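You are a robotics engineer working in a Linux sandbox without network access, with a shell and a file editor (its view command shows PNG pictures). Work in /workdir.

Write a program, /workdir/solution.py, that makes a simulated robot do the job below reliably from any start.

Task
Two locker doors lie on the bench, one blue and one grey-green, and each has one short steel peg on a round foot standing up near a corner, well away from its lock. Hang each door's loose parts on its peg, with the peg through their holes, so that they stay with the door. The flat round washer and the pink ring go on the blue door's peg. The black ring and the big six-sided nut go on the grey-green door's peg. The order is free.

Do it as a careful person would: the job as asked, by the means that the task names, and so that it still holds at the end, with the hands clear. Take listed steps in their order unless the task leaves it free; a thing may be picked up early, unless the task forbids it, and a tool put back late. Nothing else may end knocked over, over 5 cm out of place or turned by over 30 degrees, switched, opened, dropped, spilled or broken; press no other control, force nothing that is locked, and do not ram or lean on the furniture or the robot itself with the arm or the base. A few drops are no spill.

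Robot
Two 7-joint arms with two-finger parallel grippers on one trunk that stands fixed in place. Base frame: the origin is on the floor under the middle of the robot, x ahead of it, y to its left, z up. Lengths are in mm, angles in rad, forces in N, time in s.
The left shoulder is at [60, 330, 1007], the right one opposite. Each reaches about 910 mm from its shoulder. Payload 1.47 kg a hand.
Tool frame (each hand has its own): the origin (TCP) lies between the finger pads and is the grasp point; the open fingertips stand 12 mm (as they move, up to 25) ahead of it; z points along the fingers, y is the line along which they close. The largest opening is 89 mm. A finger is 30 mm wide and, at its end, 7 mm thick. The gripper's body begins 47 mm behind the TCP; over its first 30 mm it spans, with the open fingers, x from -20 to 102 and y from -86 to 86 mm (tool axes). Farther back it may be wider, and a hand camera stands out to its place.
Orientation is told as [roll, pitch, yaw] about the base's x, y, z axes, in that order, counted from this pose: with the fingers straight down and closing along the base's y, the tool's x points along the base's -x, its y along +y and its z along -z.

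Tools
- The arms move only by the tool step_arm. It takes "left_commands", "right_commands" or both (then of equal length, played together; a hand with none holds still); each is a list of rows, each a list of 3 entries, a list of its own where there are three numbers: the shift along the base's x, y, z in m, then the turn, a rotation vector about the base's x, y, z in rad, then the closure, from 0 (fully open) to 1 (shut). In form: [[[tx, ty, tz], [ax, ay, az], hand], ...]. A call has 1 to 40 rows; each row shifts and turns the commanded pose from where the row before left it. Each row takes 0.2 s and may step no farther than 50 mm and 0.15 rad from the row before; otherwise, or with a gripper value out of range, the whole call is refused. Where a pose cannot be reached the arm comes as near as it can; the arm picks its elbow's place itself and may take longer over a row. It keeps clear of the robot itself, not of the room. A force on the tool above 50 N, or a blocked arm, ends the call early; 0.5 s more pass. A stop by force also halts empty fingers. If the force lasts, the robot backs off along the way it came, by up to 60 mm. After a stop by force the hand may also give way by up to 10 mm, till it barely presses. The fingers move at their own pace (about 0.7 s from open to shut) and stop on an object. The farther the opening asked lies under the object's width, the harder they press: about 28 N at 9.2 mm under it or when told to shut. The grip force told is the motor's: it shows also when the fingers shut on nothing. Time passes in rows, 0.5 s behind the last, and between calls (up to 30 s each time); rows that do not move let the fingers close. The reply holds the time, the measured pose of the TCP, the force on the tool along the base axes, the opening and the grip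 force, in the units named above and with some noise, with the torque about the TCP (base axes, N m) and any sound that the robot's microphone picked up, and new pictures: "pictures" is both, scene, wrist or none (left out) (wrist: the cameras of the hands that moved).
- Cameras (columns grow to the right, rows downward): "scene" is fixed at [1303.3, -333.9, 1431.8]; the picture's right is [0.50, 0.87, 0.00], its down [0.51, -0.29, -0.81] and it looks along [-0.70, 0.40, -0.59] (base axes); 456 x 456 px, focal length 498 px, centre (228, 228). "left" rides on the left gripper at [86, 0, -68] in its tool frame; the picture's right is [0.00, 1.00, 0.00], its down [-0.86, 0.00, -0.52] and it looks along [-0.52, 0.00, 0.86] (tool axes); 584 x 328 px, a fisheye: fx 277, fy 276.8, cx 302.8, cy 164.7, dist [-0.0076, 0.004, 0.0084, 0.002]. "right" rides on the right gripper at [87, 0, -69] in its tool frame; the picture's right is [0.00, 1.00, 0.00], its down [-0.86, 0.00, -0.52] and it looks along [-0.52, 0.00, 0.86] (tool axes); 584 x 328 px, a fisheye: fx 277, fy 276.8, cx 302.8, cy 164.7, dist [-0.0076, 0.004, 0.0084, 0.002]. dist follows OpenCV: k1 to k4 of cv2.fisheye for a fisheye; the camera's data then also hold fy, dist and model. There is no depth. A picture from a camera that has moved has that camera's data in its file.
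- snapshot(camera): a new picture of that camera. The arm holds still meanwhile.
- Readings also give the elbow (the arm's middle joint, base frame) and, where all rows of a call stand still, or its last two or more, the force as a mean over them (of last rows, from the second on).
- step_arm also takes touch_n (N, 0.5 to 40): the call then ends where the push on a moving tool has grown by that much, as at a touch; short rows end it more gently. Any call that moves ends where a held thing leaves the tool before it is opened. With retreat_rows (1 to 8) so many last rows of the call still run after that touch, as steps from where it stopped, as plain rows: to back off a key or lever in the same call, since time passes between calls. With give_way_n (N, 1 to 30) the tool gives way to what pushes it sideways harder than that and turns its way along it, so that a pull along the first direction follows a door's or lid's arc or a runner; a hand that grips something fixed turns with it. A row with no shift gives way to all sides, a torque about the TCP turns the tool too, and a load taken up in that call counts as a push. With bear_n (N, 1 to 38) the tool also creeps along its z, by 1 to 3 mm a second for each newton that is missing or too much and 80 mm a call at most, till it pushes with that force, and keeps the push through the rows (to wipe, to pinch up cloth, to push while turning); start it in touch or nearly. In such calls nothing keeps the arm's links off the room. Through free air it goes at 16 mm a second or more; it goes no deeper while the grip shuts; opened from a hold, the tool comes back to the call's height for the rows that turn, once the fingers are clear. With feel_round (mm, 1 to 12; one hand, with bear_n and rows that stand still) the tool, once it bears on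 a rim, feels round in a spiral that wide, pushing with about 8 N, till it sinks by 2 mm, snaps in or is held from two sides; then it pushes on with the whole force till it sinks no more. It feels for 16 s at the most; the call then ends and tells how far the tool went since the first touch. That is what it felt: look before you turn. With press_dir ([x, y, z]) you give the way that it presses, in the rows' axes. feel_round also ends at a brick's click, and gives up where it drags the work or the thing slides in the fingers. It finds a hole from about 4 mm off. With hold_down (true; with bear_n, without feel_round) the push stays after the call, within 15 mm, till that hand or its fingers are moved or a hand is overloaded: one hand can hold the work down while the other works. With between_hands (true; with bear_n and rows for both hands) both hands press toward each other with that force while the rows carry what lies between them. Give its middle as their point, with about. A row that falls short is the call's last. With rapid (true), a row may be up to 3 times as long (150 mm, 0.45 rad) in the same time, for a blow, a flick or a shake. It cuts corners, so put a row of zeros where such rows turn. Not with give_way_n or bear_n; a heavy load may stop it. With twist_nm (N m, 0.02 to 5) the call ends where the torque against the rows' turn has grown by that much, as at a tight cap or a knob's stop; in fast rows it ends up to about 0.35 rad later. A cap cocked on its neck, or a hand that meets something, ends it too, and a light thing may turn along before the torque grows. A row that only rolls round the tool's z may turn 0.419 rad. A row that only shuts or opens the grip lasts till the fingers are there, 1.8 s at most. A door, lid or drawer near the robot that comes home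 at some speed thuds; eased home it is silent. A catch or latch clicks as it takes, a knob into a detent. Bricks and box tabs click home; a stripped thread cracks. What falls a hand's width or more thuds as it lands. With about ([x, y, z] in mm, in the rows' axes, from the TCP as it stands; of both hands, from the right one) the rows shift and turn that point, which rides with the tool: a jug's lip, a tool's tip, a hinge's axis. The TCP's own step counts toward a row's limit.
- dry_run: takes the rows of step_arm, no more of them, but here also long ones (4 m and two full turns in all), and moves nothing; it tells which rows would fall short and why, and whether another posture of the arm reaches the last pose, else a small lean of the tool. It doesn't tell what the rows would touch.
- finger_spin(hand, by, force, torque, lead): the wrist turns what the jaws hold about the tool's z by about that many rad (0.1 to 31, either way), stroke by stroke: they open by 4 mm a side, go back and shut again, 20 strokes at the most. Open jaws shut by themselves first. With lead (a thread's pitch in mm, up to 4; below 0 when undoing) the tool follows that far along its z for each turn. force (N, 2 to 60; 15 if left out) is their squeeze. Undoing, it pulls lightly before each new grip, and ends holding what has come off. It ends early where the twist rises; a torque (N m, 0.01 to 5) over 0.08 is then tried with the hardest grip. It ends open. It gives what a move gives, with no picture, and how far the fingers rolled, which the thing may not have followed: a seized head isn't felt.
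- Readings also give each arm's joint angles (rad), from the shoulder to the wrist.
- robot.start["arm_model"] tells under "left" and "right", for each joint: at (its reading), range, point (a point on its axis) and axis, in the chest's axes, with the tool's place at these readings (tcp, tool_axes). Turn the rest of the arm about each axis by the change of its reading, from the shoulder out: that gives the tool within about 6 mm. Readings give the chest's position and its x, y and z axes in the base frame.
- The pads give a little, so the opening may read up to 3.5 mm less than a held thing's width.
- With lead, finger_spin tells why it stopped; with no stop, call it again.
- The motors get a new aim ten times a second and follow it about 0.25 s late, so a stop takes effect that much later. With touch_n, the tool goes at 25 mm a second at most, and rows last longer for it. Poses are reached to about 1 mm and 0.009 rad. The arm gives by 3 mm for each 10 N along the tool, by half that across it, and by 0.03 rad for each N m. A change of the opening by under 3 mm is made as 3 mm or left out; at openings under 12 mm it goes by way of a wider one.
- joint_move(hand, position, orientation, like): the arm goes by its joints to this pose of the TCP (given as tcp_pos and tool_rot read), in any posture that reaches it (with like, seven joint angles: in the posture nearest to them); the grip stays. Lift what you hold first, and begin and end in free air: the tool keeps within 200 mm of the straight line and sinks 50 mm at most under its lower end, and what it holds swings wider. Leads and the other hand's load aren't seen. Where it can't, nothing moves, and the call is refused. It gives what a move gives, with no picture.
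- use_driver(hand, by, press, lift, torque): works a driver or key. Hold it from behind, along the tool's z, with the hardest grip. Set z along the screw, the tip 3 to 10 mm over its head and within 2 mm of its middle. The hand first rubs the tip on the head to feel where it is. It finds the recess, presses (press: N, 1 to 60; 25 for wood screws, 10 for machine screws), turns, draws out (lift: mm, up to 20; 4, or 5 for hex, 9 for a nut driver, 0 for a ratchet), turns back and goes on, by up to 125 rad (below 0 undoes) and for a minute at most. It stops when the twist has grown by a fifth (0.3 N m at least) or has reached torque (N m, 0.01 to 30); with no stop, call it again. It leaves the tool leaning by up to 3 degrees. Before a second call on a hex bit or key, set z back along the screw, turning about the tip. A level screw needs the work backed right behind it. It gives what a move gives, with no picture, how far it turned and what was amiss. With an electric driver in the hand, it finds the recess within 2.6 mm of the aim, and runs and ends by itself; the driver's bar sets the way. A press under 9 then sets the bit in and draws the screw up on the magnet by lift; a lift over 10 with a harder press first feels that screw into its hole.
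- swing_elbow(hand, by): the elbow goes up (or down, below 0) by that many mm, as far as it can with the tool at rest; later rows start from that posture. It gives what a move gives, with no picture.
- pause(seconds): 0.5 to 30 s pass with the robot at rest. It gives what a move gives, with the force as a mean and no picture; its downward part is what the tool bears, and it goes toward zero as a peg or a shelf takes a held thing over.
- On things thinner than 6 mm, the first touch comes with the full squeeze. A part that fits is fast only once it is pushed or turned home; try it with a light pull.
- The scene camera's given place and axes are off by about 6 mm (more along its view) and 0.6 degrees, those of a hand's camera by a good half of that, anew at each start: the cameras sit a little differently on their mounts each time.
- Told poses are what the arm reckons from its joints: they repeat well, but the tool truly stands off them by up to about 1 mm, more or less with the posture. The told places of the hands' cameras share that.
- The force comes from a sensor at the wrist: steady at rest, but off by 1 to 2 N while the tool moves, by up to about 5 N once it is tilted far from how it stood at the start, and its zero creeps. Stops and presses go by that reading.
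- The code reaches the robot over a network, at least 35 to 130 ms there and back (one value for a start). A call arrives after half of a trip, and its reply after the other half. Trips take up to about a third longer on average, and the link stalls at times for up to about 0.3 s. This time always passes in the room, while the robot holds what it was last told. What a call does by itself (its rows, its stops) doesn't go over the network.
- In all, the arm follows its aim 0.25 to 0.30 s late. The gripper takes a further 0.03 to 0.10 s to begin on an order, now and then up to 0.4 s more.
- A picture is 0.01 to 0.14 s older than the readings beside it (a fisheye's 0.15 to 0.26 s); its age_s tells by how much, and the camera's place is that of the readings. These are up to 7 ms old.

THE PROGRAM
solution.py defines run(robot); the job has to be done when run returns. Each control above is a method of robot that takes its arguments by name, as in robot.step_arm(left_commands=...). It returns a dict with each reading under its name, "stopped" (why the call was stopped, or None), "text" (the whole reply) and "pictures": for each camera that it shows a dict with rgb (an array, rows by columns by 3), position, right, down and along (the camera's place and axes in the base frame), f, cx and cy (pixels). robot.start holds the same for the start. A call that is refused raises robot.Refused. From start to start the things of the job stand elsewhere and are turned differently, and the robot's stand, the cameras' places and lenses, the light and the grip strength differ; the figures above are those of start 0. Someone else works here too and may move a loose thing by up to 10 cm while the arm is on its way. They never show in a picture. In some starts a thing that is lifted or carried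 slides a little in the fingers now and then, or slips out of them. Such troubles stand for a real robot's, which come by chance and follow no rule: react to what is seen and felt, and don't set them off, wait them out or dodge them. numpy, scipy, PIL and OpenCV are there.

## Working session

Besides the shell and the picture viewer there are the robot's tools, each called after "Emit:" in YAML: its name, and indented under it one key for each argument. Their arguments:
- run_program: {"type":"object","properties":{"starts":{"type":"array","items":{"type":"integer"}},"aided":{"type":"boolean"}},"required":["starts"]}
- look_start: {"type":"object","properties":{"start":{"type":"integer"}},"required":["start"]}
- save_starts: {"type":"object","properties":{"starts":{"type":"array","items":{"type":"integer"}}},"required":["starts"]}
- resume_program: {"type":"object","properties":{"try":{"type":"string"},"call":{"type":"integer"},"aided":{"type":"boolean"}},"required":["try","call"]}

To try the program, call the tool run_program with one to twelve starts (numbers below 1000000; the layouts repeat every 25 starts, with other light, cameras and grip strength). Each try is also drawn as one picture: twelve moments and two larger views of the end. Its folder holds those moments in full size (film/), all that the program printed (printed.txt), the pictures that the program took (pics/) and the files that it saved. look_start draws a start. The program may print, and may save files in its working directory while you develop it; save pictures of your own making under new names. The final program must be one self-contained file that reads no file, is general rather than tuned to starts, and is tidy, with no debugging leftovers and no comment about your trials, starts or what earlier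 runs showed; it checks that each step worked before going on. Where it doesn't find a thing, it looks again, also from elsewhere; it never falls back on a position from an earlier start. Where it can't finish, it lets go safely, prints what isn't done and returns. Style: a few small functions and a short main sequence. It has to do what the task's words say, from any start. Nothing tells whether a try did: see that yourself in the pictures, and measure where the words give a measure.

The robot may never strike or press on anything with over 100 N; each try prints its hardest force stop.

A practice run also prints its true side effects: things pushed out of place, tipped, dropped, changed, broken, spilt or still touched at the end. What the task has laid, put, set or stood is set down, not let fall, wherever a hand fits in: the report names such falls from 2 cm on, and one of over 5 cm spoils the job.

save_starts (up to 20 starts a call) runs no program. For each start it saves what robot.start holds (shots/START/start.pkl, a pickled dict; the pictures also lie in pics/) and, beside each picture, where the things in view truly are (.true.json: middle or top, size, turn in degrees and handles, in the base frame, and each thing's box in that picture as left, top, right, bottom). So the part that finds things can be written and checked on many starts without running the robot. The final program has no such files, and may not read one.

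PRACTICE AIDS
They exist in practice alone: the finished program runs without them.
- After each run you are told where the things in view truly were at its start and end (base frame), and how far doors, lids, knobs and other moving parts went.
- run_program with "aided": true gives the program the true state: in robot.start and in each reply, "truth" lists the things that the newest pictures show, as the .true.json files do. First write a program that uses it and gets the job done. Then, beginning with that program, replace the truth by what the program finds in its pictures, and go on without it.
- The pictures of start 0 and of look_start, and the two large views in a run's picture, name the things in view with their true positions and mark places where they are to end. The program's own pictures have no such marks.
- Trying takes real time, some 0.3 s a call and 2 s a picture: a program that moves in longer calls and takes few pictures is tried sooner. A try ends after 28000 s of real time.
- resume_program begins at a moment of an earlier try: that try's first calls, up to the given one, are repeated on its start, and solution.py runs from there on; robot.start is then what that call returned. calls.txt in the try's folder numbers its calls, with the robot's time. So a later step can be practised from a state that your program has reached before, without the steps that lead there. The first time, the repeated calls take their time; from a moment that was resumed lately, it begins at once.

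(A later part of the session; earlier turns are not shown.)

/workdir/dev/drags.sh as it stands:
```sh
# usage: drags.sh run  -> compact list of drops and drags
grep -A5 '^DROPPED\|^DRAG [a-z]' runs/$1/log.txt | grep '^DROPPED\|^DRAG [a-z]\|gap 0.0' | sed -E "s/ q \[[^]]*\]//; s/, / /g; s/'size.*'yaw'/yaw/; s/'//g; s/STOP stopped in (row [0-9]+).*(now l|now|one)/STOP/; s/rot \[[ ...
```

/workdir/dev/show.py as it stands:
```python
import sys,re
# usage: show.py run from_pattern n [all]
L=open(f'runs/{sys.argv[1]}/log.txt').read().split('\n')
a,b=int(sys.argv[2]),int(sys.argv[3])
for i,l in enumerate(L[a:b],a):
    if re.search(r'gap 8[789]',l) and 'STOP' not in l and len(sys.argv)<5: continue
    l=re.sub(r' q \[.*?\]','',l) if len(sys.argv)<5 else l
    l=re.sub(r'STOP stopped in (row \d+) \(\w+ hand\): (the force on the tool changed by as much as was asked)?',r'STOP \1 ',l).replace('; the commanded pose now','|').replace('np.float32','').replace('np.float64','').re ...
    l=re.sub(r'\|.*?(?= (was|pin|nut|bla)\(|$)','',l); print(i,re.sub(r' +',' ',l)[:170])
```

```bash
cd /workdir; for r in 018_start25 018_start27 018_start33; do echo == $r; grep -n "^DROP\|^PRINT\|^SET_ASIDE \(SET\|->\)\|^DRAG [a-z]" runs/$r/log.txt | grep -v "not found\|is on the" | sed -E "s/'size.*'yaw'/yaw/; s/, / /g; s/PRINT Setback with//; s/'//g; s/there was no room.*/no room/" | cut -c1-130 ; done
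```

```text
== 018_start25
130:DROP washer 2 [-99.02 -29.57 23.1]
135:DROPPED {name: washer centre: [654.0 114.0 794.0] yaw: 86.0 tilt: 58 foot_top_z: [775.0 813.0]}
138: the washer: the washer slipped out of the fingers.
266:SET_ASIDE -> 2.8
274: the washer: the washer had to be laid flat.
317: the washer: the washer slipped out of the fingers.
352: the washer: stopped in row 2 (left hand): the held thing left the tool.
390:DROP pink ring 3 [-64.65 -48.28 33.62]
395:DROPPED {name: handle ring centre: [692.0 97.0 800.0] yaw: -138.0 tilt: 50 foot_top_z: [776.0 825.0]}
398: the pink ring: the pink ring slipped out of the fingers.
510: the pink ring: the pink ring did not go onto the peg.
557: the pink ring: the washer is not where it was expected.
649:DROP nut 3 [-63.87 112.49 34.74]
650:DROPPED {name: big nut centre: [689.0 -132.0 786.0] yaw: -155.0 tilt: 0 foot_top_z: [780.0 793.0]}
653: the nut: the nut slipped out of the fingers.
744:DROP black ring 1 [-17.4 38.57 30.25]
749:DROPPED {name: black handle ring centre: [742.0 -291.0 801.0] yaw: -129.0 tilt: 59 foot_top_z: [775.0 827.0]}
752: the black ring: the black ring slipped out of the fingers.
829:SET_ASIDE SETBACK no room
831: the black ring: no room
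922:SET_ASIDE SETBACK no room
924: the black ring: no room
1011:SET_ASIDE -> 40.7
1019: the black ring: the black ring had to be laid flat.
== 018_start27
160:DROP washer 0 [15.65 68.88 21.12]
165:DROPPED {name: washer centre: [681.0 239.0 781.0] yaw: -111.0 tilt: 180 foot_top_z: [780.0 783.0]}
168: the washer: the washer slipped out of the fingers.
212: the washer: stopped in row 4 (left hand): the held thing left the tool.
235:DRAG washer [657.9 223.7 782.5]
242: the washer: no room
295:SET_ASIDE -> 30.2
297: the washer: no room
341: the washer: stopped in row 7 (left hand): the held thing left the tool.
434:DROP pink ring 1 [6.46 35.36 32.74]
439:DROPPED {name: handle ring centre: [659.0 175.0 798.0] yaw: 0.0 tilt: 37 foot_top_z: [783.0 814.0]}
442: the pink ring: the pink ring slipped out of the fingers.
518: the nut: the fingers did not get the nut.
561:DROP nut 3 [-68.04 -58.14 36.13]
566:DROPPED {name: big nut centre: [592.0 -392.0 795.0] yaw: 87.0 tilt: 90 foot_top_z: [777.0 813.0]}
569: the nut: the nut slipped out of the fingers.
664:SET_ASIDE -> 28.1
672: the nut: the nut had to be laid flat.
751:SET_ASIDE -> 27.7
759: the nut: the nut had to be laid flat.
845:SET_ASIDE -> 30.2
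853: the nut: the nut had to be laid flat.
932:SET_ASIDE -> 30.2
940: the nut: the nut had to be laid flat.
1031:DROP black ring 1 [28.67 42.96 34.46]
1036:DROPPED {name: black handle ring centre: [693.0 -323.0 789.0] yaw: -110.0 tilt: 180 foot_top_z: [783.0 795.0]}
1039: the black ring: the black ring slipped out of the fingers.
== 018_start33
130:DROP washer 2 [-93.11 -32.6 25.22]
135:DROPPED {name: washer centre: [810.0 255.0 1.0] yaw: -137.0 tilt: 0 foot_top_z: [0.0 3.0]}
138: the washer: the washer slipped out of the fingers.
1813:DROP pink ring 1 [-5.44 40.89 33.74]
1818:DROPPED {name: handle ring centre: [594.0 180.0 801.0] yaw: -130.0 tilt: 62 foot_top_z: [775.0 828.0]}
1821: the pink ring: the pink ring slipped out of the fingers.
1917:SET_ASIDE -> 41.5
1925: the pink ring: the pink ring had to be laid flat.
2001: the nut: the fingers did not get the nut.
2057:SET_ASIDE -> 27.3
2059: the nut: no room
2087:DROP nut 2 [-94.14 -55.59 32.26]
2092:DROPPED {name: big nut centre: [492.0 -389.0 792.0] yaw: -92.0 tilt: 90 foot_top_z: [774.0 810.0]}
2095: the nut: the nut slipped out of the fingers.
2164:SET_ASIDE SETBACK no room
2166: the nut: no room
2241:SET_ASIDE SETBACK no room
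2243: the nut: no room
2312:SET_ASIDE SETBACK no room
2314: the nut: no room
2389:SET_ASIDE SETBACK no room
2391: the nut: no room
2460:SET_ASIDE SETBACK no room
2462: the nut: no room
2537:SET_ASIDE SETBACK no room
2539: the nut: no room
2608:SET_ASIDE SETBACK no room
2610: the nut: no room
2695:SET_ASIDE -> 27.6
2703: the nut: the nut had to be laid flat.
2783:SET_ASIDE -> 27.6
2791: the nut: the nut had to be laid flat.
2877:SET_ASIDE -> 27.6
2885: the nut: the nut had to be laid flat.
2965:SET_ASIDE -> 30.1
2973: the nut: the nut had to be laid flat.
3049:DROP black ring 3 [-63.6 -64.36 32.52]
3054:DROPPED {name: black handle ring centre: [532.0 -397.0 789.0] yaw: -152.0 tilt: 0 foot_top_z: [783.0 795.0]}
3057: the black ring: the black ring slipped out of the fingers.
3115:PRINT The washer is NOT seen on the blue doors peg.
```

```bash
cd /workdir; python3 dev/show.py 018_start25 290 358; echo; python3 dev/show.py 018_start27 186 214;  python3 dev/show.py 018_start27 316 343
```

```text
291 LIKELY_PLACES washer [783.0 803.0 823.0]
292 LIKELY_PLACES -> [[713.0 251.0 783.0] [756.0 138.0 783.0]]
293 INSPECT washer [713.18 251.21 783.0]
298  see 70 washer 0.91 [712.68 250.21 783.0] d [-0.5 -1.0 0.0] ERR [-2.3 -0.8 0.0] tilt 180
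299  see 71 washer 0.91 [712.43 250.46 783.0] d [-0.75 -0.75 0.0] ERR [-2.6 -0.5 0.0] tilt 180
300  see 70 washer 0.91 [712.44 250.36 782.55] d [0.0 0.0 0.0] ERR [-2.6 -0.6 -0.5] tilt 180
301  see 71 washer 0.91 [712.19 250.36 782.55] d [-0.25 0.0 0.0] ERR [-2.8 -0.6 -0.5] tilt 180
302 INSPECT -> [712.34 250.36 782.61]
303 PICK washer blue
304 PLAN_GRASP [712.34 250.36 782.61] [751.58 144.41 794.9]
305 PLAN_GRASP -> [712.34 250.36 805.01 -1.02 0.0]
307  409.2 l tcp [712.5 251.2 859.6] rot [-0.0 0.0 2.12] gap 40.5 F [0.6 0.2 0.1] 
308  417.2 l tcp [712.3 251.1 804.2] rot [-0.0 0.0 2.12] gap 40.7 F [1.0 -0.1 0.6] STOP row 37 was(715,251,780 y-118 t180)
309  418.6 l tcp [712.3 251.1 804.3] rot [-0.0 0.0 2.12] gap 40.7 F [0.7 -0.2 0.2] PIC72 was(715,251,780 y-118 t180)
310  419.5 l tcp [712.3 251.1 804.3] rot [-0.0 0.0 2.12] gap 40.7 F [0.7 -0.2 0.3] was(715,251,780 y-118 t180)
311  420.9 l tcp [712.4 250.9 805.3] rot [-0.0 0.0 2.12] gap 31.6 F [0.7 -0.8 2.1] was(713,250,780 y-119 t180)
312  422.4 l tcp [711.7 250.6 854.5] rot [-0.0 0.0 2.12] gap 0.0 F [0.5 0.3 0.0] STOP row 4 the held thing left the tool; the commanded pose is now the measured one 
313 PICK -> [0.7 0.3 22.19]
314 HANG washer [0.7 0.3 22.19] blue
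315 HANG SETBACK the washer slipped out of the fingers
316 PRINT Setback with the washer: the washer slipped out of the fingers.
317  423.6 l tcp [711.7 250.6 854.5] rot [-0.0 0.0 2.12] gap 0.0 F [0.5 0.1 0.1] 
318  424.4 l tcp [711.9 250.8 855.8] rot [-0.0 0.0 2.12] gap 0.0 F [0.3 0.1 0.2] 
319  425.9 l tcp [711.7 251.2 989.5] rot [-0.0 0.0 2.12] gap 0.0 F [0.4 -0.1 -0.2] 
320  428.8 l tcp [450.2 519.2 1020.4] rot [0.0 -0.0 -3.14] gap 0.0 F [0.4 0.0 0.4] 
321 INSPECT washer [709.34 255.05 783.0]
326  see 73 washer 0.91 [710.84 249.8 783.0] d [1.5 -5.25 0.0] ERR [-2.2 -0.2 0.0] tilt 180
327  see 74 washer 0.92 [711.09 250.8 783.0] d [1.75 -4.25 0.0] ERR [-1.9 0.8 0.0] tilt 180
328  see 73 washer 0.91 [710.43 250.29 780.82] d [0.0 0.0 0.0] ERR [-2.6 0.3 -2.2] tilt 180
329  see 74 washer 0.92 [710.43 250.29 780.82] d [0.0 0.0 0.0] ERR [-2.6 0.3 -2.2] tilt 180
330 INSPECT -> [710.43 250.29 780.82]
331 PICK washer blue
332 PLAN_GRASP [710.43 250.29 780.82] [751.58 144.41 794.9]
333 PLAN_GRASP -> [710.43 250.29 803.22 -1.02 0.0]
335  440.9 l tcp [710.3 250.1 858.1] rot [0.0 -0.0 2.12] gap 41.2 F [0.6 -0.3 0.0] 
336  448.7 l tcp [710.6 250.0 804.2] rot [0.0 -0.0 2.12] gap 41.6 F [0.9 -0.3 0.7] STOP row 36 was(713,250,780 y-126 t180)
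337  450.1 l tcp [710.7 250.1 804.3] rot [0.0 -0.0 2.12] gap 41.2 F [0.7 -0.3 0.4] PIC75 was(713,250,780 y-126 t180)
338  451.0 l tcp [710.7 250.1 804.3] rot [0.0 -0.0 2.12] gap 41.2 F [0.9 -0.1 0.6] was(713,250,780 y-126 t180)
339  452.1 l tcp [710.9 250.2 805.2] rot [0.0 0.0 2.12] gap 30.4 F [0.7 0.6 1.6] was(712,249,780 y-126 t180)
340  453.5 l tcp [710.2 250.5 854.4] rot [0.0 -0.0 2.12] gap 30.4 F [0.7 0.2 -0.6] was(711,250,829 y-126 t180)
341 PICK -> [1.0 0.57 22.09]
342 HANG washer [1.0 0.57 22.09] blue
343  455.3 l tcp [694.8 160.7 853.1] rot [0.0 -0.0 2.88] gap 30.4 F [0.4 0.4 0.1] was(697,161,828 y-83 t180)
344  456.8 l tcp [694.8 160.5 853.3] rot [0.0 -0.0 2.88] gap 30.4 F [0.8 0.1 0.1] PIC76 was(697,161,828 y-83 t180)
345  see 76 washer 0.64 [695.33 160.45 831.2] d [-0.25 0.75 0.0] ERR [-1.7 -0.6 0.2] tilt 180
346  see 76 peg 0.87 [752.33 143.91 795.0] d [0.75 -0.5 0.0] ERR [-1.7 -1.1 0.0] tilt 0
347 LOWER_ONTO_PEG washer [0.57 -0.09 22.09] [752.33 143.91 795.0]
348  458.2 l tcp [751.1 143.9 852.8] rot [-0.0 0.05 2.88] gap 0.0 F [0.3 0.4 0.2] STOP row 2 the held thing left the tool; the commanded pose is now the measured one 
349 LOWER_ONTO_PEG SETBACK stopped in row 2 (left hand): the held thing left the tool
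350 HANG SETBACK stopped in row 2 (left hand): the held thing left the tool
351 PRINT Setback with the washer: stopped in row 2 (left hand): the held thing left the tool.
352  459.4 l tcp [751.0 143.9 852.8] rot [-0.0 0.05 2.88] gap 0.0 F [0.6 0.3 0.3] 
353  460.4 l tcp [750.7 143.9 856.0] rot [-0.0 0.05 2.88] gap 0.0 F [0.5 -0.2 -0.3] 
354  461.6 l tcp [749.9 144.3 937.0] rot [-0.0 0.05 2.88] gap 0.0 F [0.8 0.4 0.5] 
355  465.2 l tcp [451.0 519.6 1020.3] rot [0.0 -0.01 3.14] gap 0.0 F [0.1 0.0 -0.3] 
356 INSPECT washer [746.92 145.0 783.0]

186 LIKELY_PLACES -> [[681.0 238.0 783.0] [810.0 -5.0 783.0] [659.0 136.0 783.0]]
187 INSPECT washer [681.26 237.76 783.0]
192  see 48 washer 0.9 [680.51 237.76 783.0] d [-0.75 0.0 0.0] ERR [-0.5 -1.2 0.0] tilt 180
193  see 49 washer 0.93 [680.51 237.76 783.0] d [-0.75 0.0 0.0] ERR [-0.5 -1.2 0.0] tilt 180
194  see 48 washer 0.9 [680.51 237.76 783.0] d [0.0 0.0 0.0] ERR [-0.5 -1.2 0.0] tilt 180
195  see 49 washer 0.93 [680.51 237.76 783.0] d [0.0 0.0 0.0] ERR [-0.5 -1.2 0.0] tilt 180
196 INSPECT -> [680.51 237.76 783.0]
197 PICK washer blue
198 PLAN_GRASP [680.51 237.76 783.0] [654.09 142.88 794.79]
199 PLAN_GRASP -> [680.51 237.76 805.4 -1.55 0.0]
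201  259.7 l tcp [680.2 237.5 860.1] rot [0.0 0.0 1.59] gap 41.8 F [-0.1 0.5 0.4] 
202  267.7 l tcp [680.5 237.5 804.4] rot [0.0 0.0 1.59] gap 41.0 F [-0.2 0.5 1.3] STOP row 37 was(681,239,780 y-111 t180)
203  269.1 l tcp [680.6 237.5 804.4] rot [0.0 0.0 1.59] gap 41.0 F [-0.3 0.5 0.7] PIC50 was(681,239,780 y-111 t180)
204  270.0 l tcp [680.6 237.5 804.4] rot [0.0 0.0 1.59] gap 41.0 F [0.1 0.7 0.8] was(681,239,780 y-111 t180)
205  271.0 l tcp [680.2 236.7 805.1] rot [-0.0 0.0 1.59] gap 30.2 F [-0.1 0.1 2.6] was(680,239,780 y-111 t180)
206  272.4 l tcp [680.2 236.9 854.4] rot [0.0 0.0 1.59] gap 30.2 F [-0.1 0.3 0.3] was(680,239,829 y-111 t180)
207 PICK -> [-0.06 -0.02 21.79]
208 HANG washer [-0.06 -0.02 21.79] blue
209  273.9 l tcp [648.6 206.9 854.0] rot [0.0 -0.0 2.08] gap 0.0 F [0.0 0.6 0.5] STOP row 4 the held thing left the tool; the commanded pose is now the measured one 
210 HANG SETBACK stopped in row 4 (left hand): the held thing left the tool
211 PRINT Setback with the washer: stopped in row 4 (left hand): the held thing left the tool.
212  275.1 l tcp [648.6 207.0 853.9] rot [0.0 -0.0 2.08] gap 0.0 F [0.0 0.4 0.6] 
213  275.9 l tcp [648.7 207.1 855.6] rot [0.0 -0.0 2.08] gap 0.0 F [-0.1 0.5 0.6] 
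316 INSPECT washer [663.08 227.46 783.0]
321  see 67 washer 0.8 [662.33 227.21 783.0] d [-0.75 -0.25 0.0] ERR [0.3 -1.8 0.0] tilt 180
322  see 68 washer 0.93 [662.08 227.21 783.0] d [-1.0 -0.25 0.0] ERR [0.1 -1.8 0.0] tilt 180
323  see 67 washer 0.8 [662.48 226.96 783.09] d [0.25 -0.25 0.0] ERR [0.5 -2.0 0.1] tilt 180
324  see 68 washer 0.93 [661.98 227.21 783.09] d [-0.25 0.0 0.0] ERR [-0.0 -1.8 0.1] tilt 180
325 INSPECT -> [662.15 227.12 782.76]
326 PICK washer blue
327 PLAN_GRASP [662.15 227.12 782.76] [654.09 142.88 794.79]
328 PLAN_GRASP -> [662.15 227.12 805.16 -1.57 0.0]
330  402.8 l tcp [661.7 227.4 860.0] rot [0.0 0.0 1.57] gap 41.0 F [0.6 0.4 1.0] 
331  410.7 l tcp [661.7 227.3 804.4] rot [0.0 0.0 1.57] gap 41.0 F [0.5 0.8 0.7] STOP row 36 was(662,229,780 y-23 t180)
332  412.1 l tcp [661.7 227.3 804.4] rot [0.0 0.0 1.57] gap 41.0 F [0.3 0.6 1.0] PIC69 was(662,229,780 y-23 t180)
333  412.9 l tcp [661.7 227.3 804.4] rot [0.0 0.0 1.57] gap 41.0 F [0.4 0.6 0.8] was(662,229,780 y-23 t180)
334  413.9 l tcp [662.0 227.0 805.3] rot [0.0 0.0 1.57] gap 30.2 F [0.5 0.8 2.6] was(662,229,780 y-22 t180)
335  415.3 l tcp [661.6 226.7 854.2] rot [0.0 0.0 1.57] gap 30.2 F [0.3 0.6 0.4] was(661,228,829 y-22 t180)
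336 PICK -> [-0.12 -0.15 21.99]
337 HANG washer [-0.12 -0.15 21.99] blue
338  417.3 l tcp [619.4 182.5 854.2] rot [0.0 0.0 2.43] gap 0.0 F [0.0 0.7 0.5] STOP row 7 the held thing left the tool; the commanded pose is now the measured one was(635,20
339 HANG SETBACK stopped in row 7 (left hand): the held thing left the tool
340 PRINT Setback with the washer: stopped in row 7 (left hand): the held thing left the tool.
341  418.5 l tcp [620.0 182.3 853.8] rot [0.0 0.0 2.43] gap 0.0 F [0.6 0.5 0.8] was(635,200,810 y15 t180)
342  419.3 l tcp [619.9 182.6 856.5] rot [0.0 0.0 2.43] gap 0.0 F [0.5 0.0 0.4] 
```

```bash
cd /workdir; python3 dev/show.py 018_start25 402 440; echo ...; python3 dev/show.py 018_start25 500 600 | cut -c1-150
```

```text
402 INSPECT pink ring [687.09 96.68 792.0]
407  see 83 pink ring 0.46 [686.59 102.18 792.0] d [-0.5 5.5 0.0] ERR [-5.4 5.2 -33.0] tilt 50
408  see 84 pink ring 0.58 [689.09 95.18 792.0] d [2.0 -1.5 0.0] ERR [-2.9 -1.8 -33.0] tilt 50
409  see 83 pink ring 0.53 [690.15 96.2 803.21] d [-0.25 -1.25 0.0] ERR [-1.9 -0.8 -21.8] tilt 50
410  see 84 pink ring 0.65 [690.15 96.95 803.21] d [-0.25 -0.5 0.0] ERR [-1.9 -0.0 -21.8] tilt 50
411 INSPECT -> [689.82 96.71 801.81]
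412 PICK pink ring blue
413 PLAN_GRASP [689.82 96.71 801.81] [752.33 143.91 794.9]
414 PLAN_GRASP -> [688.97 96.67 818.51 0.05 0.3]
416  526.0 l tcp [689.0 96.4 873.1] rot [-0.0 0.3 -3.1] gap 48.9 F [0.6 0.1 0.1] 
417  533.8 l tcp [690.0 96.7 819.7] rot [-0.0 0.3 -3.1] gap 48.9 F [2.0 -0.2 0.2] STOP row 36 pin(692,97,776 y-138 t50)
418  535.3 l tcp [689.8 96.6 820.4] rot [-0.0 0.3 -3.1] gap 48.9 F [3.2 0.0 0.1] PIC85 pin(692,97,776 y-138 t50)
419  536.1 l tcp [689.6 96.7 820.9] rot [0.0 0.3 -3.1] gap 48.9 F [4.2 0.0 -1.1] pin(692,97,776 y-138 t50)
420  537.7 l tcp [689.2 96.1 822.1] rot [-0.0 0.3 -3.09] gap 41.2 F [1.8 0.0 0.1] pin(692,97,776 y-138 t49)
421  539.0 l tcp [688.1 96.5 858.3] rot [-0.0 0.3 -3.09] gap 41.2 F [0.6 -0.2 0.0] pin(691,97,812 y-138 t50)
422 PICK -> [-1.53 0.1 17.1]
423 HANG pink ring [-1.53 0.1 17.1] blue
424  541.0 l tcp [693.9 159.3 856.9] rot [0.0 0.3 2.88] gap 41.2 F [0.9 0.0 0.1] pin(697,159,811 y-156 t49)
425  543.2 l tcp [693.9 159.4 856.9] rot [0.0 0.3 2.88] gap 41.2 F [0.9 0.1 -0.1] PIC86 pin(697,159,811 y-156 t49)
426  see 86 pink ring 0.63 [696.37 157.85 840.12] d [-1.0 -0.5 0.0] ERR [-0.6 -1.1 -19.9] tilt 49
427  see 86 washer 0.64 [751.58 144.41 798.0] d [-0.75 0.5 0.0] ERR [-2.4 -0.6 0.0] tilt 180
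428 LOWER_ONTO_PEG pink ring [-2.32 0.84 16.85] [751.58 144.41 798.0]
429  544.4 l tcp [749.0 146.4 857.0] rot [-0.0 0.29 2.88] gap 40.7 F [0.9 0.0 0.0] pin(751,146,813 y-162 t49)
430  545.8 l tcp [748.8 146.5 856.8] rot [-0.0 0.29 2.88] gap 40.7 F [0.9 0.0 -0.2] PIC87 pin(751,147,812 y-162 t49)
431  see 87 pink ring 0.58 [750.85 145.52 839.99] d [-0.25 0.5 0.0] ERR [-0.1 -1.5 -20.0] tilt 49
432  546.9 l tcp [749.7 145.4 849.2] rot [-0.0 0.29 2.88] gap 40.7 F [0.7 -0.2 0.2] pin(752,145,805 y-162 t49)
433  548.7 l tcp [750.6 145.3 845.2] rot [-0.0 0.3 2.88] gap 40.7 F [2.7 -0.4 1.1] STOP row 6 was(754,145,795 y-88 t180) pin(753,145,801 y-162 t49)
434  550.1 l tcp [750.4 145.2 845.4] rot [-0.0 0.3 2.88] gap 40.7 F [2.2 -0.4 1.1] PIC88 was(754,145,795 y-88 t180) pin(752,145,801 y-162 t49)
435  see 88 pink ring 0.56 [752.57 143.95 828.61] d [0.0 -0.25 0.0] ERR [0.6 -1.0 -19.4] tilt 49
436 LOWER_ONTO_PEG -> False
437  551.2 l tcp [749.9 145.3 858.3] rot [0.0 0.3 2.88] gap 40.7 F [0.5 0.4 0.4] pin(752,145,814 y-162 t49)
438  552.8 l tcp [693.9 160.9 856.5] rot [0.0 0.3 2.88] gap 36.4 F [0.7 -0.2 0.5] pin(699,160,810 y174 t49)
439  554.2 l tcp [693.9 160.7 856.5] rot [0.0 0.3 2.88] gap 36.4 F [0.6 -0.1 0.3] PIC89 pin(699,160,810 y174 t49)
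...
500  596.8 l tcp [744.1 147.1 856.7] rot [-0.0 0.3 2.87] gap 36.0 F [0.6 0.0 0.0] PIC102 pin(750,146,813 y168 t42)
501  see 102 pink ring 0.6 [751.61 144.52 839.96] d [0.0 -0.5 0.0] ERR [1.6 -1.5 -10.0] tilt 42
502  598.0 l tcp [744.6 147.1 849.5] rot [-0.0 0.3 2.87] gap 36.0 F [1.1 -0.5 1.5] pin(751,146,806 y168 t42)
503  599.2 l tcp [745.1 147.4 849.1] rot [-0.0 0.3 2.87] gap 36.0 F [2.0 -0.5 1.0] STOP row 3 pin(751,147,805 y168 t42)
504  600.7 l tcp [744.1 147.6 849.9] rot [-0.0 0.31 2.87] gap 36.0 F [2.7 -0.9 1.8] PIC103 pin(750,147,806 y168 t41)
505  see 103 pink ring 0.6 [751.66 145.51 833.18] d [0.0 0.5 0.0] ERR [1.7 -1.5 -9.8] tilt 41
506 LOWER_ONTO_PEG -> False
507  601.6 l tcp [743.9 147.8 857.6] rot [-0.0 0.3 2.87] gap 36.0 F [0.6 0.4 -0.1] pin(750,147,814 y168 t42)
508 HANG SETBACK the pink ring did not go onto the peg
509 PRINT Setback with the pink ring: the pink ring did not go onto the peg.
510  602.8 l tcp [744.1 147.7 857.9] rot [-0.0 0.3 2.87] gap 35.6 F [0.4 0.3 -0.1] pin(750,147,814 y168 t42)
511  603.6 l tcp [743.9 147.7 858.8] rot [-0.0 0.3 2.87] gap 35.6 F [0.6 0.1 0.0] pin(750,147,815 y168 t42)
512  604.9 l tcp [690.4 97.7 859.2] rot [0.0 0.3 -3.09] gap 35.6 F [1.2 0.5 -0.1] pin(696,99,815 y-174 t42)
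513  610.2 l tcp [689.9 93.7 826.4] rot [0.0 0.3 -3.09] gap 35.6 F [0.7 -0.1 0.8] STOP row 24 pin(696,95,783 y-175 t42)
514  611.3 l tcp [689.8 93.7 826.3] rot [0.0 0.3 -3.09] gap 46.1 F [0.5 -0.1 0.4] pin(697,95,783 y-174 t0)
515  612.5 l tcp [689.2 94.0 858.4] rot [0.0 0.3 -3.09] gap 46.1 F [0.3 0.3 -0.2] 
516  614.1 l tcp [688.8 93.6 990.4] rot [0.0 0.3 -3.09] gap 45.6 F [0.3 -0.1 0.3] 
517  617.0 l tcp [450.4 519.2 1019.7] rot [0.0 -0.0 3.14] gap 46.1 F [0.8 0.1 0.4] 
518 INSPECT washer [751.05 145.22 797.53]
523  see 104 washer 0.79 [750.8 144.22 797.53] d [-0.25 -1.0 0.0] ERR [-3.2 -0.8 -0.5] tilt 180
524  see 105 washer 0.69 [751.3 144.97 797.53] d [0.25 -0.25 0.0] ERR [-2.7 -0.0 -0.5] tilt 180
525  see 104 washer 0.77 [750.35 144.95 795.69] d [-0.25 0.25 0.0] ERR [-3.7 -0.1 -2.3] tilt 180
526  see 105 washer 0.7 [750.6 144.45 795.69] d [0.0 -0.25 0.0] ERR [-3.4 -0.6 -2.3] tilt 180
527 INSPECT -> [750.69 144.63 796.6]
528 INSPECT pink ring [690.27 93.99 792.0]
533  see 106 pink ring 0.83 [694.02 94.99 792.0] d [3.75 1.0 0.0] ERR [-3.0 -0.0 -3.0] tilt 0
534  see 107 pink ring 0.85 [694.52 94.99 792.0] d [4.25 1.0 0.0] ERR [-2.5 -0.0 -3.0] tilt 0
535  see 106 pink ring 0.83 [693.94 95.02 791.62] d [-0.25 0.0 0.0] ERR [-3.1 0.0 -3.4] tilt 0
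536  see 107 pink ring 0.85 [694.44 94.77 791.62] d [0.25 -0.25 0.0] ERR [-2.6 -0.2 -3.4] tilt 0
537 INSPECT -> [694.21 94.87 791.73]
538 PICK pink ring blue
539 PLAN_GRASP [694.21 94.87 791.73] [751.58 144.91 794.9]
540 PLAN_GRASP -> [693.36 94.91 808.43 -0.06 0.3]
542  639.4 l tcp [693.4 94.3 863.1] rot [0.0 0.3 3.09] gap 48.4 F [0.6 0.0 0.2] 
543  647.2 l tcp [693.2 94.4 809.7] rot [0.0 0.3 3.09] gap 48.9 F [0.8 -0.2 1.0] STOP row 36 pin(697,95,783 y-174 t0)
544  648.6 l tcp [693.2 94.4 809.8] rot [0.0 0.3 3.09] gap 48.9 F [0.6 -0.3 0.9] PIC108 pin(697,95,783 y-174 t0)
545  649.5 l tcp [693.3 94.5 811.0] rot [0.0 0.3 3.09] gap 48.9 F [0.7 0.1 0.2] pin(697,95,783 y-174 t0)
546  650.5 l tcp [693.2 94.6 811.2] rot [0.0 0.3 3.09] gap 35.6 F [0.6 0.0 0.2] pin(695,95,783 y178 t0)
547  651.9 l tcp [693.5 95.4 854.0] rot [0.0 0.3 3.09] gap 35.6 F [2.0 0.7 -11.3] pin(695,96,825 y178 t1)
548 PICK -> [-2.21 0.56 15.93]
549 HANG pink ring [-2.21 0.56 15.93] blue
550  653.0 l tcp [693.4 159.9 860.4] rot [-0.0 0.3 2.88] gap 35.6 F [3.5 -0.9 -11.3] pin(695,160,831 y165 t2)
551  653.8 l tcp [692.9 160.7 856.2] rot [0.0 0.29 2.88] gap 35.6 F [3.0 -2.6 -11.3] pin(695,161,827 y166 t2)
552  655.2 l tcp [692.8 161.4 855.4] rot [-0.0 0.29 2.88] gap 35.6 F [1.2 -1.2 -10.9] PIC109 pin(694,162,826 y165 t3)
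553  see 109 pink ring 0.49 [692.56 161.24 839.51] d [-2.5 1.0 0.0] ERR [-1.4 -0.8 -0.5] tilt 3
554  see 109 washer FAILED around [751.58 144.91 798.0] [762.0 202.0 822.0]
555 HANG SETBACK the washer is not where it was expected
556 PRINT Setback with the pink ring: the washer is not where it was expected.
557  657.4 l tcp [692.6 161.4 855.5] rot [0.0 0.29 2.88] gap 35.6 F [1.6 0.3 -11.1] pin(694,162,826 y165 t3)
558  658.2 l tcp [692.5 160.9 859.5] rot [0.0 0.29 2.88] gap 35.6 F [2.5 -0.5 -10.9] pin(694,161,830 y165 t3)
559  659.4 l tcp [691.7 95.2 858.1] rot [-0.0 0.3 3.09] gap 35.6 F [-2.2 1.1 -10.7] pin(694,96,828 y177 t4)
560  661.0 l tcp [691.2 94.8 852.0] rot [-0.0 0.3 3.08] gap 35.6 F [0.0 0.0 -10.5] STOP row 5 pin(693,95,822 y177 t4)
561  662.9 l tcp [693.3 95.8 852.3] rot [0.0 0.3 3.09] gap 45.6 F [0.9 0.2 0.2] 
562  663.7 l tcp [693.1 95.8 858.3] rot [0.0 0.3 3.09] gap 45.6 F [0.5 -0.5 0.1] 
563  665.3 l tcp [692.9 95.4 990.6] rot [0.0 0.3 3.09] gap 45.6 F [0.7 -0.1 0.6] 
564  669.5 l tcp [449.6 520.9 1019.8] rot [0.0 0.0 -3.14] gap 45.6 F [0.8 -0.2 0.1] 
565 INSPECT washer [750.69 144.63 796.6]
570  see 110 washer 0.77 [752.94 144.88 796.6] d [2.25 0.25 0.0] ERR [-1.1 0.9 -1.4] tilt 180
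571  see 111 washer 0.73 [751.44 143.88 796.6] d [0.75 -0.75 0.0] ERR [-2.6 -0.1 -1.4] tilt 180
572  see 110 washer 0.78 [752.6 143.98 799.37] d [-0.25 -0.25 0.0] ERR [-1.4 -0.0 1.4] tilt 180
573  see 111 washer 0.72 [752.6 143.73 799.37] d [-0.25 -0.5 0.0] ERR [-1.4 -0.3 1.4] tilt 180
574 INSPECT -> [752.72 143.82 799.86]
575 INSPECT pink ring [694.27 95.68 792.0]
580  see 112 pink ring 0.83 [700.52 97.18 792.0] d [6.25 1.5 0.0] ERR [-2.5 0.2 -3.0] tilt 0
581  see 113 pink ring 0.84 [701.27 96.18 792.0] d [7.0 0.5 0.0] ERR [-1.7 -0.8 -3.0] tilt 0
582  see 112 pink ring 0.83 [700.67 96.77 793.4] d [-0.5 0.25 0.0] ERR [-2.3 -0.2 -1.6] tilt 0
583  see 113 pink ring 0.84 [701.67 96.27 793.4] d [0.5 -0.25 0.0] ERR [-1.3 -0.7 -1.6] tilt 0
584 INSPECT -> [701.21 96.47 793.63]
585 PICK pink ring blue
586 PLAN_GRASP [701.21 96.47 793.63] [751.58 144.91 794.9]
587 PLAN_GRASP -> [700.36 96.52 810.33 -0.05 0.3]
589  688.8 l tcp [700.4 96.2 865.3] rot [0.0 0.29 3.09] gap 48.9 F [0.5 0.1 0.2] 
590  696.9 l tcp [700.1 96.7 809.7] rot [0.0 0.29 3.09] gap 48.9 F [0.8 -0.2 1.3] STOP row 37 pin(703,97,783 y-169 t0)
591  698.4 l tcp [700.2 96.6 809.8] rot [0.0 0.29 3.09] gap 48.9 F [0.8 -0.2 0.9] PIC114 pin(703,97,783 y-169 t0)
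592  699.2 l tcp [700.2 96.6 810.9] rot [0.0 0.29 3.09] gap 48.9 F [0.7 0.0 0.4] pin(703,97,783 y-169 t0)
593  700.8 l tcp [700.2 96.7 810.9] rot [0.0 0.29 3.09] gap 39.2 F [0.8 0.4 0.0] pin(703,97,783 y-169 t0)
594  702.2 l tcp [700.0 96.8 858.7] rot [0.0 0.29 3.09] gap 39.2 F [0.6 -0.3 -0.1] pin(703,97,831 y-169 t0)
595 PICK -> [-3.49 0.85 15.22]
596 HANG pink ring [-3.49 0.85 15.22] blue
597  704.1 l tcp [694.8 160.3 855.9] rot [-0.0 0.3 2.88] gap 39.2 F [0.8 -0.1 0.3] pin(698,160,828 y179 t1)
598  706.3 l tcp [694.5 160.4 855.6] rot [-0.0 0.3 2.88] gap 39.2 F [0.7 -0.1 0.2] PIC115 pin(698,160,827 y179 t1)
599  see 115 pink ring 0.73 [695.46 159.34 840.03] d [0.0 0.0 0.0] ERR [-2.5 -0.7 0.0] tilt 1
```

```bash
cd /workdir; python3 dev/show.py 018_start27 648 674 | cut -c1-150;  python3 dev/show.py 018_start27 743 760 | cut -c1-150; python3 dev/show.py 018_start27 924 942 | cut -c1-150; echo; python3 dev/show.py 018_start33 2155 2166| cut -c1-150; grep -A3 "^PLAN_GRASP ->" runs/018_start33/log.txt | sed -n '/^PLAN/p' | tail -16;  python3 dev/show.py 018_start25 820 830| cut -c1-150;python3 dev/show.py 018_start25 915 923| cut -c1-150;python3 dev/show.py 018_start25 996 1019| cut -c1-150
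```

```text
648 PLAN_GRASP [595.97 -392.07 793.0] [585.33 -199.0 810.0]
649 PLAN_GRASP -> [605.94 -391.22 805.4 0.08 0.0]
651  771.8 r tcp [606.3 -390.9 861.0] rot [-0.0 -0.0 -3.06] gap 56.9 F [0.5 0.3 0.3] 
652  779.7 r tcp [606.1 -391.2 804.7] rot [-0.0 -0.0 -3.06] gap 56.9 F [0.1 0.0 0.6] STOP row 37 nut(592,-392,777 y87 t90)
653  780.5 r tcp [605.8 -391.6 814.4] rot [-0.0 -0.0 -3.06] gap 56.9 F [0.5 0.4 0.4] nut(592,-392,777 y87 t90)
654  781.7 r tcp [606.0 -391.5 814.8] rot [-0.0 -0.0 -3.06] gap 28.1 F [0.2 0.3 0.1] nut(591,-393,777 y89 t90)
655  784.1 r tcp [617.7 -390.7 814.8] rot [-0.0 -0.0 -3.06] gap 28.1 F [0.4 0.4 0.5] nut(603,-391,777 y89 t90)
656  786.5 r tcp [617.5 -389.9 840.3] rot [-0.0 -0.0 -3.06] gap 28.1 F [0.1 0.6 -0.1] nut(603,-391,803 y89 t90)
657  787.8 r tcp [617.6 -389.9 840.1] rot [-0.0 -0.0 -3.06] gap 28.1 F [0.2 0.3 0.0] nut(603,-391,802 y89 t90)
658  788.8 r tcp [617.7 -390.2 855.4] rot [-0.0 -0.0 -3.06] gap 28.1 F [0.6 0.2 -0.1] nut(603,-391,818 y89 t90)
659  790.4 r tcp [599.8 -196.0 855.5] rot [0.0 0.0 -2.89] gap 28.1 F [0.7 0.2 0.0] nut(586,-200,818 y99 t90)
660  797.2 r tcp [600.0 -194.9 811.7] rot [0.0 0.0 -2.89] gap 28.1 F [0.5 0.2 0.9] STOP row 31 nut(585,-198,774 y99 t90)
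661  798.2 r tcp [600.0 -194.9 811.7] rot [0.0 0.0 -2.89] gap 37.4 F [0.3 0.1 0.2] nut(585,-198,774 y99 t90)
662  799.4 r tcp [599.3 -195.8 855.6] rot [0.0 0.0 -2.89] gap 37.4 F [0.3 0.2 0.6] 
663 SET_ASIDE -> 28.1
664 PUSH_OVER [-0.97 -0.24 -0.0]
665  800.6 r tcp [599.2 -195.4 855.7] rot [0.0 0.0 -2.89] gap 0.0 F [0.3 0.1 0.5] 
666  801.4 r tcp [638.7 -185.9 855.3] rot [0.0 -0.0 -2.89] gap 0.0 F [0.7 0.4 0.8] 
667  806.2 r tcp [638.5 -185.7 824.1] rot [0.0 0.0 -2.89] gap 0.0 F [0.6 0.3 0.3] 
668  811.1 r tcp [579.6 -200.3 823.8] rot [0.0 0.0 -2.89] gap 0.0 F [0.5 0.2 0.3] nut(559,-205,774 y104 t90)
669 PUSH_OVER -> None
670 LAY_FLAT SETBACK the nut had to be laid flat
671 PRINT Setback with the nut: the nut had to be laid flat.
672  812.3 r tcp [579.9 -200.2 823.7] rot [0.0 0.0 -2.89] gap 0.0 F [0.6 0.3 0.3] nut(559,-205,774 y104 t90)
673  813.5 r tcp [579.8 -200.4 856.4] rot [0.0 0.0 -2.89] gap 0.0 F [0.4 0.1 0.3] 
743  932.5 r tcp [547.1 -204.9 837.6] rot [-0.0 0.0 -2.89] gap 27.7 F [0.7 0.5 0.0] nut(547,-205,800 y105 t90)
744  933.7 r tcp [547.2 -205.0 837.5] rot [-0.0 0.0 -2.89] gap 27.7 F [0.6 0.4 -0.1] nut(547,-205,800 y105 t90)
745  934.7 r tcp [547.6 -205.3 855.0] rot [-0.0 0.0 -2.89] gap 27.7 F [0.5 0.5 -0.2] nut(547,-205,818 y105 t90)
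746  935.7 r tcp [599.7 -195.2 855.3] rot [0.0 -0.0 -2.9] gap 27.7 F [0.5 0.6 0.1] nut(599,-195,818 y105 t90)
747  942.5 r tcp [599.4 -195.5 811.4] rot [0.0 -0.0 -2.9] gap 27.7 F [0.6 0.7 0.5] STOP row 31 nut(599,-196,774 y105 t90)
748  943.6 r tcp [599.4 -195.5 811.4] rot [0.0 -0.0 -2.9] gap 37.4 F [0.5 0.4 0.4] nut(599,-196,774 y104 t90)
749  944.8 r tcp [598.9 -195.3 855.3] rot [0.0 -0.0 -2.9] gap 37.4 F [0.5 0.3 0.2] 
750 SET_ASIDE -> 27.7
751 PUSH_OVER [-0.97 -0.24 -0.0]
752  946.0 r tcp [599.4 -195.3 855.2] rot [0.0 -0.0 -2.9] gap 0.0 F [0.5 0.4 0.6] 
753  946.8 r tcp [638.6 -185.5 855.4] rot [0.0 -0.0 -2.9] gap 0.0 F [0.3 0.4 0.6] 
754  951.6 r tcp [638.1 -185.8 824.0] rot [0.0 -0.0 -2.9] gap 0.0 F [0.5 0.4 0.3] 
755  956.4 r tcp [579.4 -199.5 823.7] rot [0.0 -0.0 -2.9] gap 0.0 F [0.6 0.2 0.6] nut(559,-206,774 y104 t90)
756 PUSH_OVER -> None
757 LAY_FLAT SETBACK the nut had to be laid flat
758 PRINT Setback with the nut: the nut had to be laid flat.
759  957.6 r tcp [579.5 -199.6 823.6] rot [0.0 -0.0 -2.9] gap 0.0 F [0.6 0.3 0.8] nut(559,-206,774 y104 t90)
924  1241.7 r tcp [551.4 -211.9 837.0] rot [0.0 0.01 -2.39] gap 30.2 F [0.6 0.7 -0.1] nut(550,-213,800 y104 t90)
925  1242.9 r tcp [551.3 -211.9 836.7] rot [0.0 0.01 -2.39] gap 30.2 F [0.9 0.8 0.1] nut(550,-213,800 y104 t90)
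926  1243.9 r tcp [550.7 -212.7 856.3] rot [0.0 0.01 -2.39] gap 30.2 F [0.6 0.7 -0.2] nut(550,-214,819 y104 t90)
927  1245.3 r tcp [600.4 -194.7 855.7] rot [-0.0 -0.01 -2.9] gap 30.2 F [0.7 0.5 0.0] nut(598,-195,819 y76 t91)
928  1252.3 r tcp [599.9 -195.0 811.0] rot [-0.0 -0.0 -2.9] gap 30.2 F [0.9 0.4 0.7] STOP row 32 nut(598,-195,774 y76 t91)
929  1253.3 r tcp [599.9 -195.0 811.0] rot [-0.0 -0.0 -2.9] gap 40.0 F [0.6 0.5 0.3] nut(598,-195,774 y75 t90)
930  1254.5 r tcp [599.8 -195.0 855.6] rot [-0.0 -0.0 -2.9] gap 40.0 F [0.8 0.4 0.2] 
931 SET_ASIDE -> 30.2
932 PUSH_OVER [-0.97 -0.24 -0.0]
933  1255.7 r tcp [599.8 -195.0 855.6] rot [-0.0 -0.0 -2.9] gap 0.0 F [0.6 0.8 0.1] 
934  1256.7 r tcp [639.0 -185.4 854.5] rot [-0.0 -0.01 -2.9] gap 0.0 F [0.6 0.5 0.0] 
935  1261.5 r tcp [638.7 -185.5 826.3] rot [-0.0 -0.0 -2.9] gap 0.0 F [0.4 0.5 0.2] 
936  1266.3 r tcp [580.0 -200.1 826.2] rot [-0.0 -0.0 -2.9] gap 0.0 F [0.9 0.6 0.2] nut(556,-203,780 y43 t0)
937 PUSH_OVER -> None
938 LAY_FLAT SETBACK the nut had to be laid flat
939 PRINT Setback with the nut: the nut had to be laid flat.
940  1267.5 r tcp [579.9 -200.0 825.9] rot [-0.0 -0.0 -2.9] gap 0.0 F [0.9 0.4 0.5] nut(556,-203,780 y43 t0)
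941  1268.5 r tcp [580.3 -200.2 855.5] rot [-0.0 -0.0 -2.9] gap 0.0 F [0.6 0.5 0.2] 

2155 SET_ASIDE nut [492.86 -389.68 795.0]
2156 BARE_SPOT nut [492.86 -389.68 795.0]
2157 BARE_SPOT -> [545.33 -201.0 810.0]
2158 PLAN_GRASP [492.86 -389.68 793.0] [545.33 -201.0 810.0]
2159 PLAN_GRASP -> [494.86 -389.76 805.4 -0.04 0.0]
2161  2990.7 r tcp [495.0 -390.5 860.5] rot [-0.0 0.0 3.11] gap 56.7 F [-0.2 0.5 0.0] 
2162  2995.3 r tcp [495.2 -390.4 831.3] rot [-0.0 -0.0 3.11] gap 56.7 F [-0.4 0.5 1.2] STOP row 20 nut(492,-389,774 y-92 t90)
2163 SET_ASIDE SETBACK there was no room for the fingers beside the nut
2164 LAY_FLAT SETBACK there was no room for the fingers beside the nut
2165 PRINT Setback with the nut: there was no room for the fingers beside the nut.
PLAN_GRASP -> [550.04, -236.62, 805.4, 1.49, 0.0]
PLAN_GRASP -> [559.08, -197.21, 808.11, -0.13, 0.3]
PLAN_GRASP -> [494.86, -389.76, 805.4, -0.04, 0.0]
PLAN_GRASP -> [489.14, -390.5, 805.4, -0.14, 0.0]
PLAN_GRASP -> [492.85, -390.78, 805.4, -0.54, 0.0]
PLAN_GRASP -> [492.8, -389.97, 805.4, 0.46, 0.0]
PLAN_GRASP -> [501.34, -391.07, 805.4, -0.04, 0.0]
PLAN_GRASP -> [498.28, -392.83, 805.4, -0.44, 0.0]
PLAN_GRASP -> [492.83, -390.14, 805.4, -1.04, 0.0]
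PLAN_GRASP -> [483.24, -390.56, 805.4, -0.04, 0.0]
PLAN_GRASP -> [520.11, -206.5, 805.4, 0.16, 0.0]
PLAN_GRASP -> [525.22, -205.74, 805.4, 0.26, 0.0]
PLAN_GRASP -> [514.47, -207.44, 805.4, -0.04, 0.0]
PLAN_GRASP -> [543.82, -206.3, 808.56, -0.09, 0.3]
PLAN_GRASP -> [898.83, -170.19, 808.14, 0.19, 0.75]
PLAN_GRASP -> [531.01, -398.21, 813.19, 0.06, 0.3]
820 SET_ASIDE black ring [734.89 -289.75 795.0]
821 BARE_SPOT black ring [734.89 -289.75 795.0]
822 BARE_SPOT -> [683.33 -197.0 810.0]
823 PLAN_GRASP [734.89 -289.75 792.0] [683.33 -197.0 810.0]
824 PLAN_GRASP -> [734.87 -291.75 805.4 1.56 0.0]
826  975.0 r tcp [735.2 -291.9 860.9] rot [0.0 0.0 -1.58] gap 72.8 F [-0.5 -0.3 -0.9] 
827  980.0 r tcp [734.9 -291.7 828.0] rot [0.0 0.0 -1.58] gap 72.8 F [0.3 -0.3 -0.3] STOP row 22 
828 SET_ASIDE SETBACK there was no room for the fingers beside the black ring
829 LAY_FLAT SETBACK there was no room for the fingers beside the black ring
915 BARE_SPOT -> [683.33 -197.0 810.0]
916 PLAN_GRASP [736.0 -289.46 792.0] [683.33 -197.0 810.0]
917 PLAN_GRASP -> [736.52 -293.43 805.4 -1.44 0.0]
919  1112.1 r tcp [736.6 -294.1 860.3] rot [0.0 0.0 1.69] gap 72.8 F [0.3 -0.2 -0.5] 
920  1117.1 r tcp [737.0 -293.5 827.9] rot [0.0 0.0 1.69] gap 72.8 F [0.2 0.3 -0.1] STOP row 22 
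921 SET_ASIDE SETBACK there was no room for the fingers beside the black ring
922 LAY_FLAT SETBACK there was no room for the fingers beside the black ring
996 PLAN_GRASP -> [735.36 -297.51 805.4 1.66 0.0]
998  1231.3 r tcp [735.7 -297.2 860.1] rot [-0.01 0.0 -1.48] gap 72.8 F [0.3 0.4 -0.8] 
999  1239.7 r tcp [735.9 -297.6 801.1] rot [-0.0 0.0 -1.48] gap 72.8 F [-0.4 -0.1 0.3] STOP row 39 
1000  1240.5 r tcp [735.3 -298.2 808.9] rot [-0.0 0.0 -1.48] gap 72.8 F [0.3 0.3 -0.9] 
1001  1242.3 r tcp [735.3 -298.0 809.4] rot [-0.0 0.0 -1.48] gap 40.7 F [0.4 0.2 -0.8] bla(735,-292,776 y-133 t53) nut(753,-324,795 y120 t0)
1002  1244.0 r tcp [736.2 -300.3 809.9] rot [-0.0 0.0 -1.48] gap 40.7 F [1.2 1.2 -0.4] STOP row 6 bla(736,-294,777 y-133 t53) nut(753,-326,795 y119 t0
1003  1246.5 r tcp [735.8 -301.1 835.1] rot [-0.0 0.0 -1.48] gap 40.7 F [0.5 0.1 -0.8] bla(736,-295,802 y-133 t53) nut(753,-326,795 y119 t0)
1004  1247.7 r tcp [735.8 -300.9 834.8] rot [-0.0 0.0 -1.48] gap 40.7 F [0.2 0.3 -1.0] bla(736,-295,801 y-133 t53) nut(753,-326,795 y119 t0)
1005  1248.8 r tcp [735.7 -300.6 855.9] rot [-0.0 0.0 -1.48] gap 40.7 F [0.3 0.0 -1.0] bla(736,-295,822 y-133 t53)
1006  1251.6 r tcp [698.0 -193.6 855.5] rot [0.0 -0.0 -2.93] gap 40.7 F [0.4 0.0 -1.0] bla(704,-192,822 y145 t53)
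1007  1259.3 r tcp [698.4 -193.4 806.5] rot [0.0 -0.0 -2.93] gap 40.7 F [0.5 0.2 -0.2] STOP row 35 bla(705,-192,773 y145 t53)
1008  1260.3 r tcp [698.3 -193.4 806.4] rot [0.0 -0.0 -2.93] gap 50.8 F [0.2 0.3 -0.5] bla(709,-191,780 y160 t0)
1009  1261.8 r tcp [698.1 -193.8 855.9] rot [0.0 0.0 -2.93] gap 50.8 F [0.3 0.2 -0.8] 
1010 SET_ASIDE -> 40.7
1011 PUSH_OVER [-0.98 -0.21 -0.0]
1012  1263.0 r tcp [698.4 -193.8 855.3] rot [0.0 0.0 -2.93] gap 0.0 F [0.3 0.2 -0.6] 
1013  1263.8 r tcp [737.2 -185.2 855.1] rot [0.0 -0.0 -2.93] gap 0.0 F [0.3 0.4 -0.5] 
1014  1268.7 r tcp [737.2 -185.0 823.0] rot [0.0 0.0 -2.93] gap 0.0 F [-0.1 0.5 -0.8] bla(709,-191,780 y160 t0)
1015  1273.3 r tcp [679.5 -197.3 823.8] rot [0.0 0.0 -2.93] gap 0.0 F [0.3 0.4 -0.8] bla(709,-191,780 y160 t0)
1016 PUSH_OVER -> None
1017 LAY_FLAT SETBACK the black ring had to be laid flat
1018 PRINT Setback with the black ring: the black ring had to be laid flat.
```

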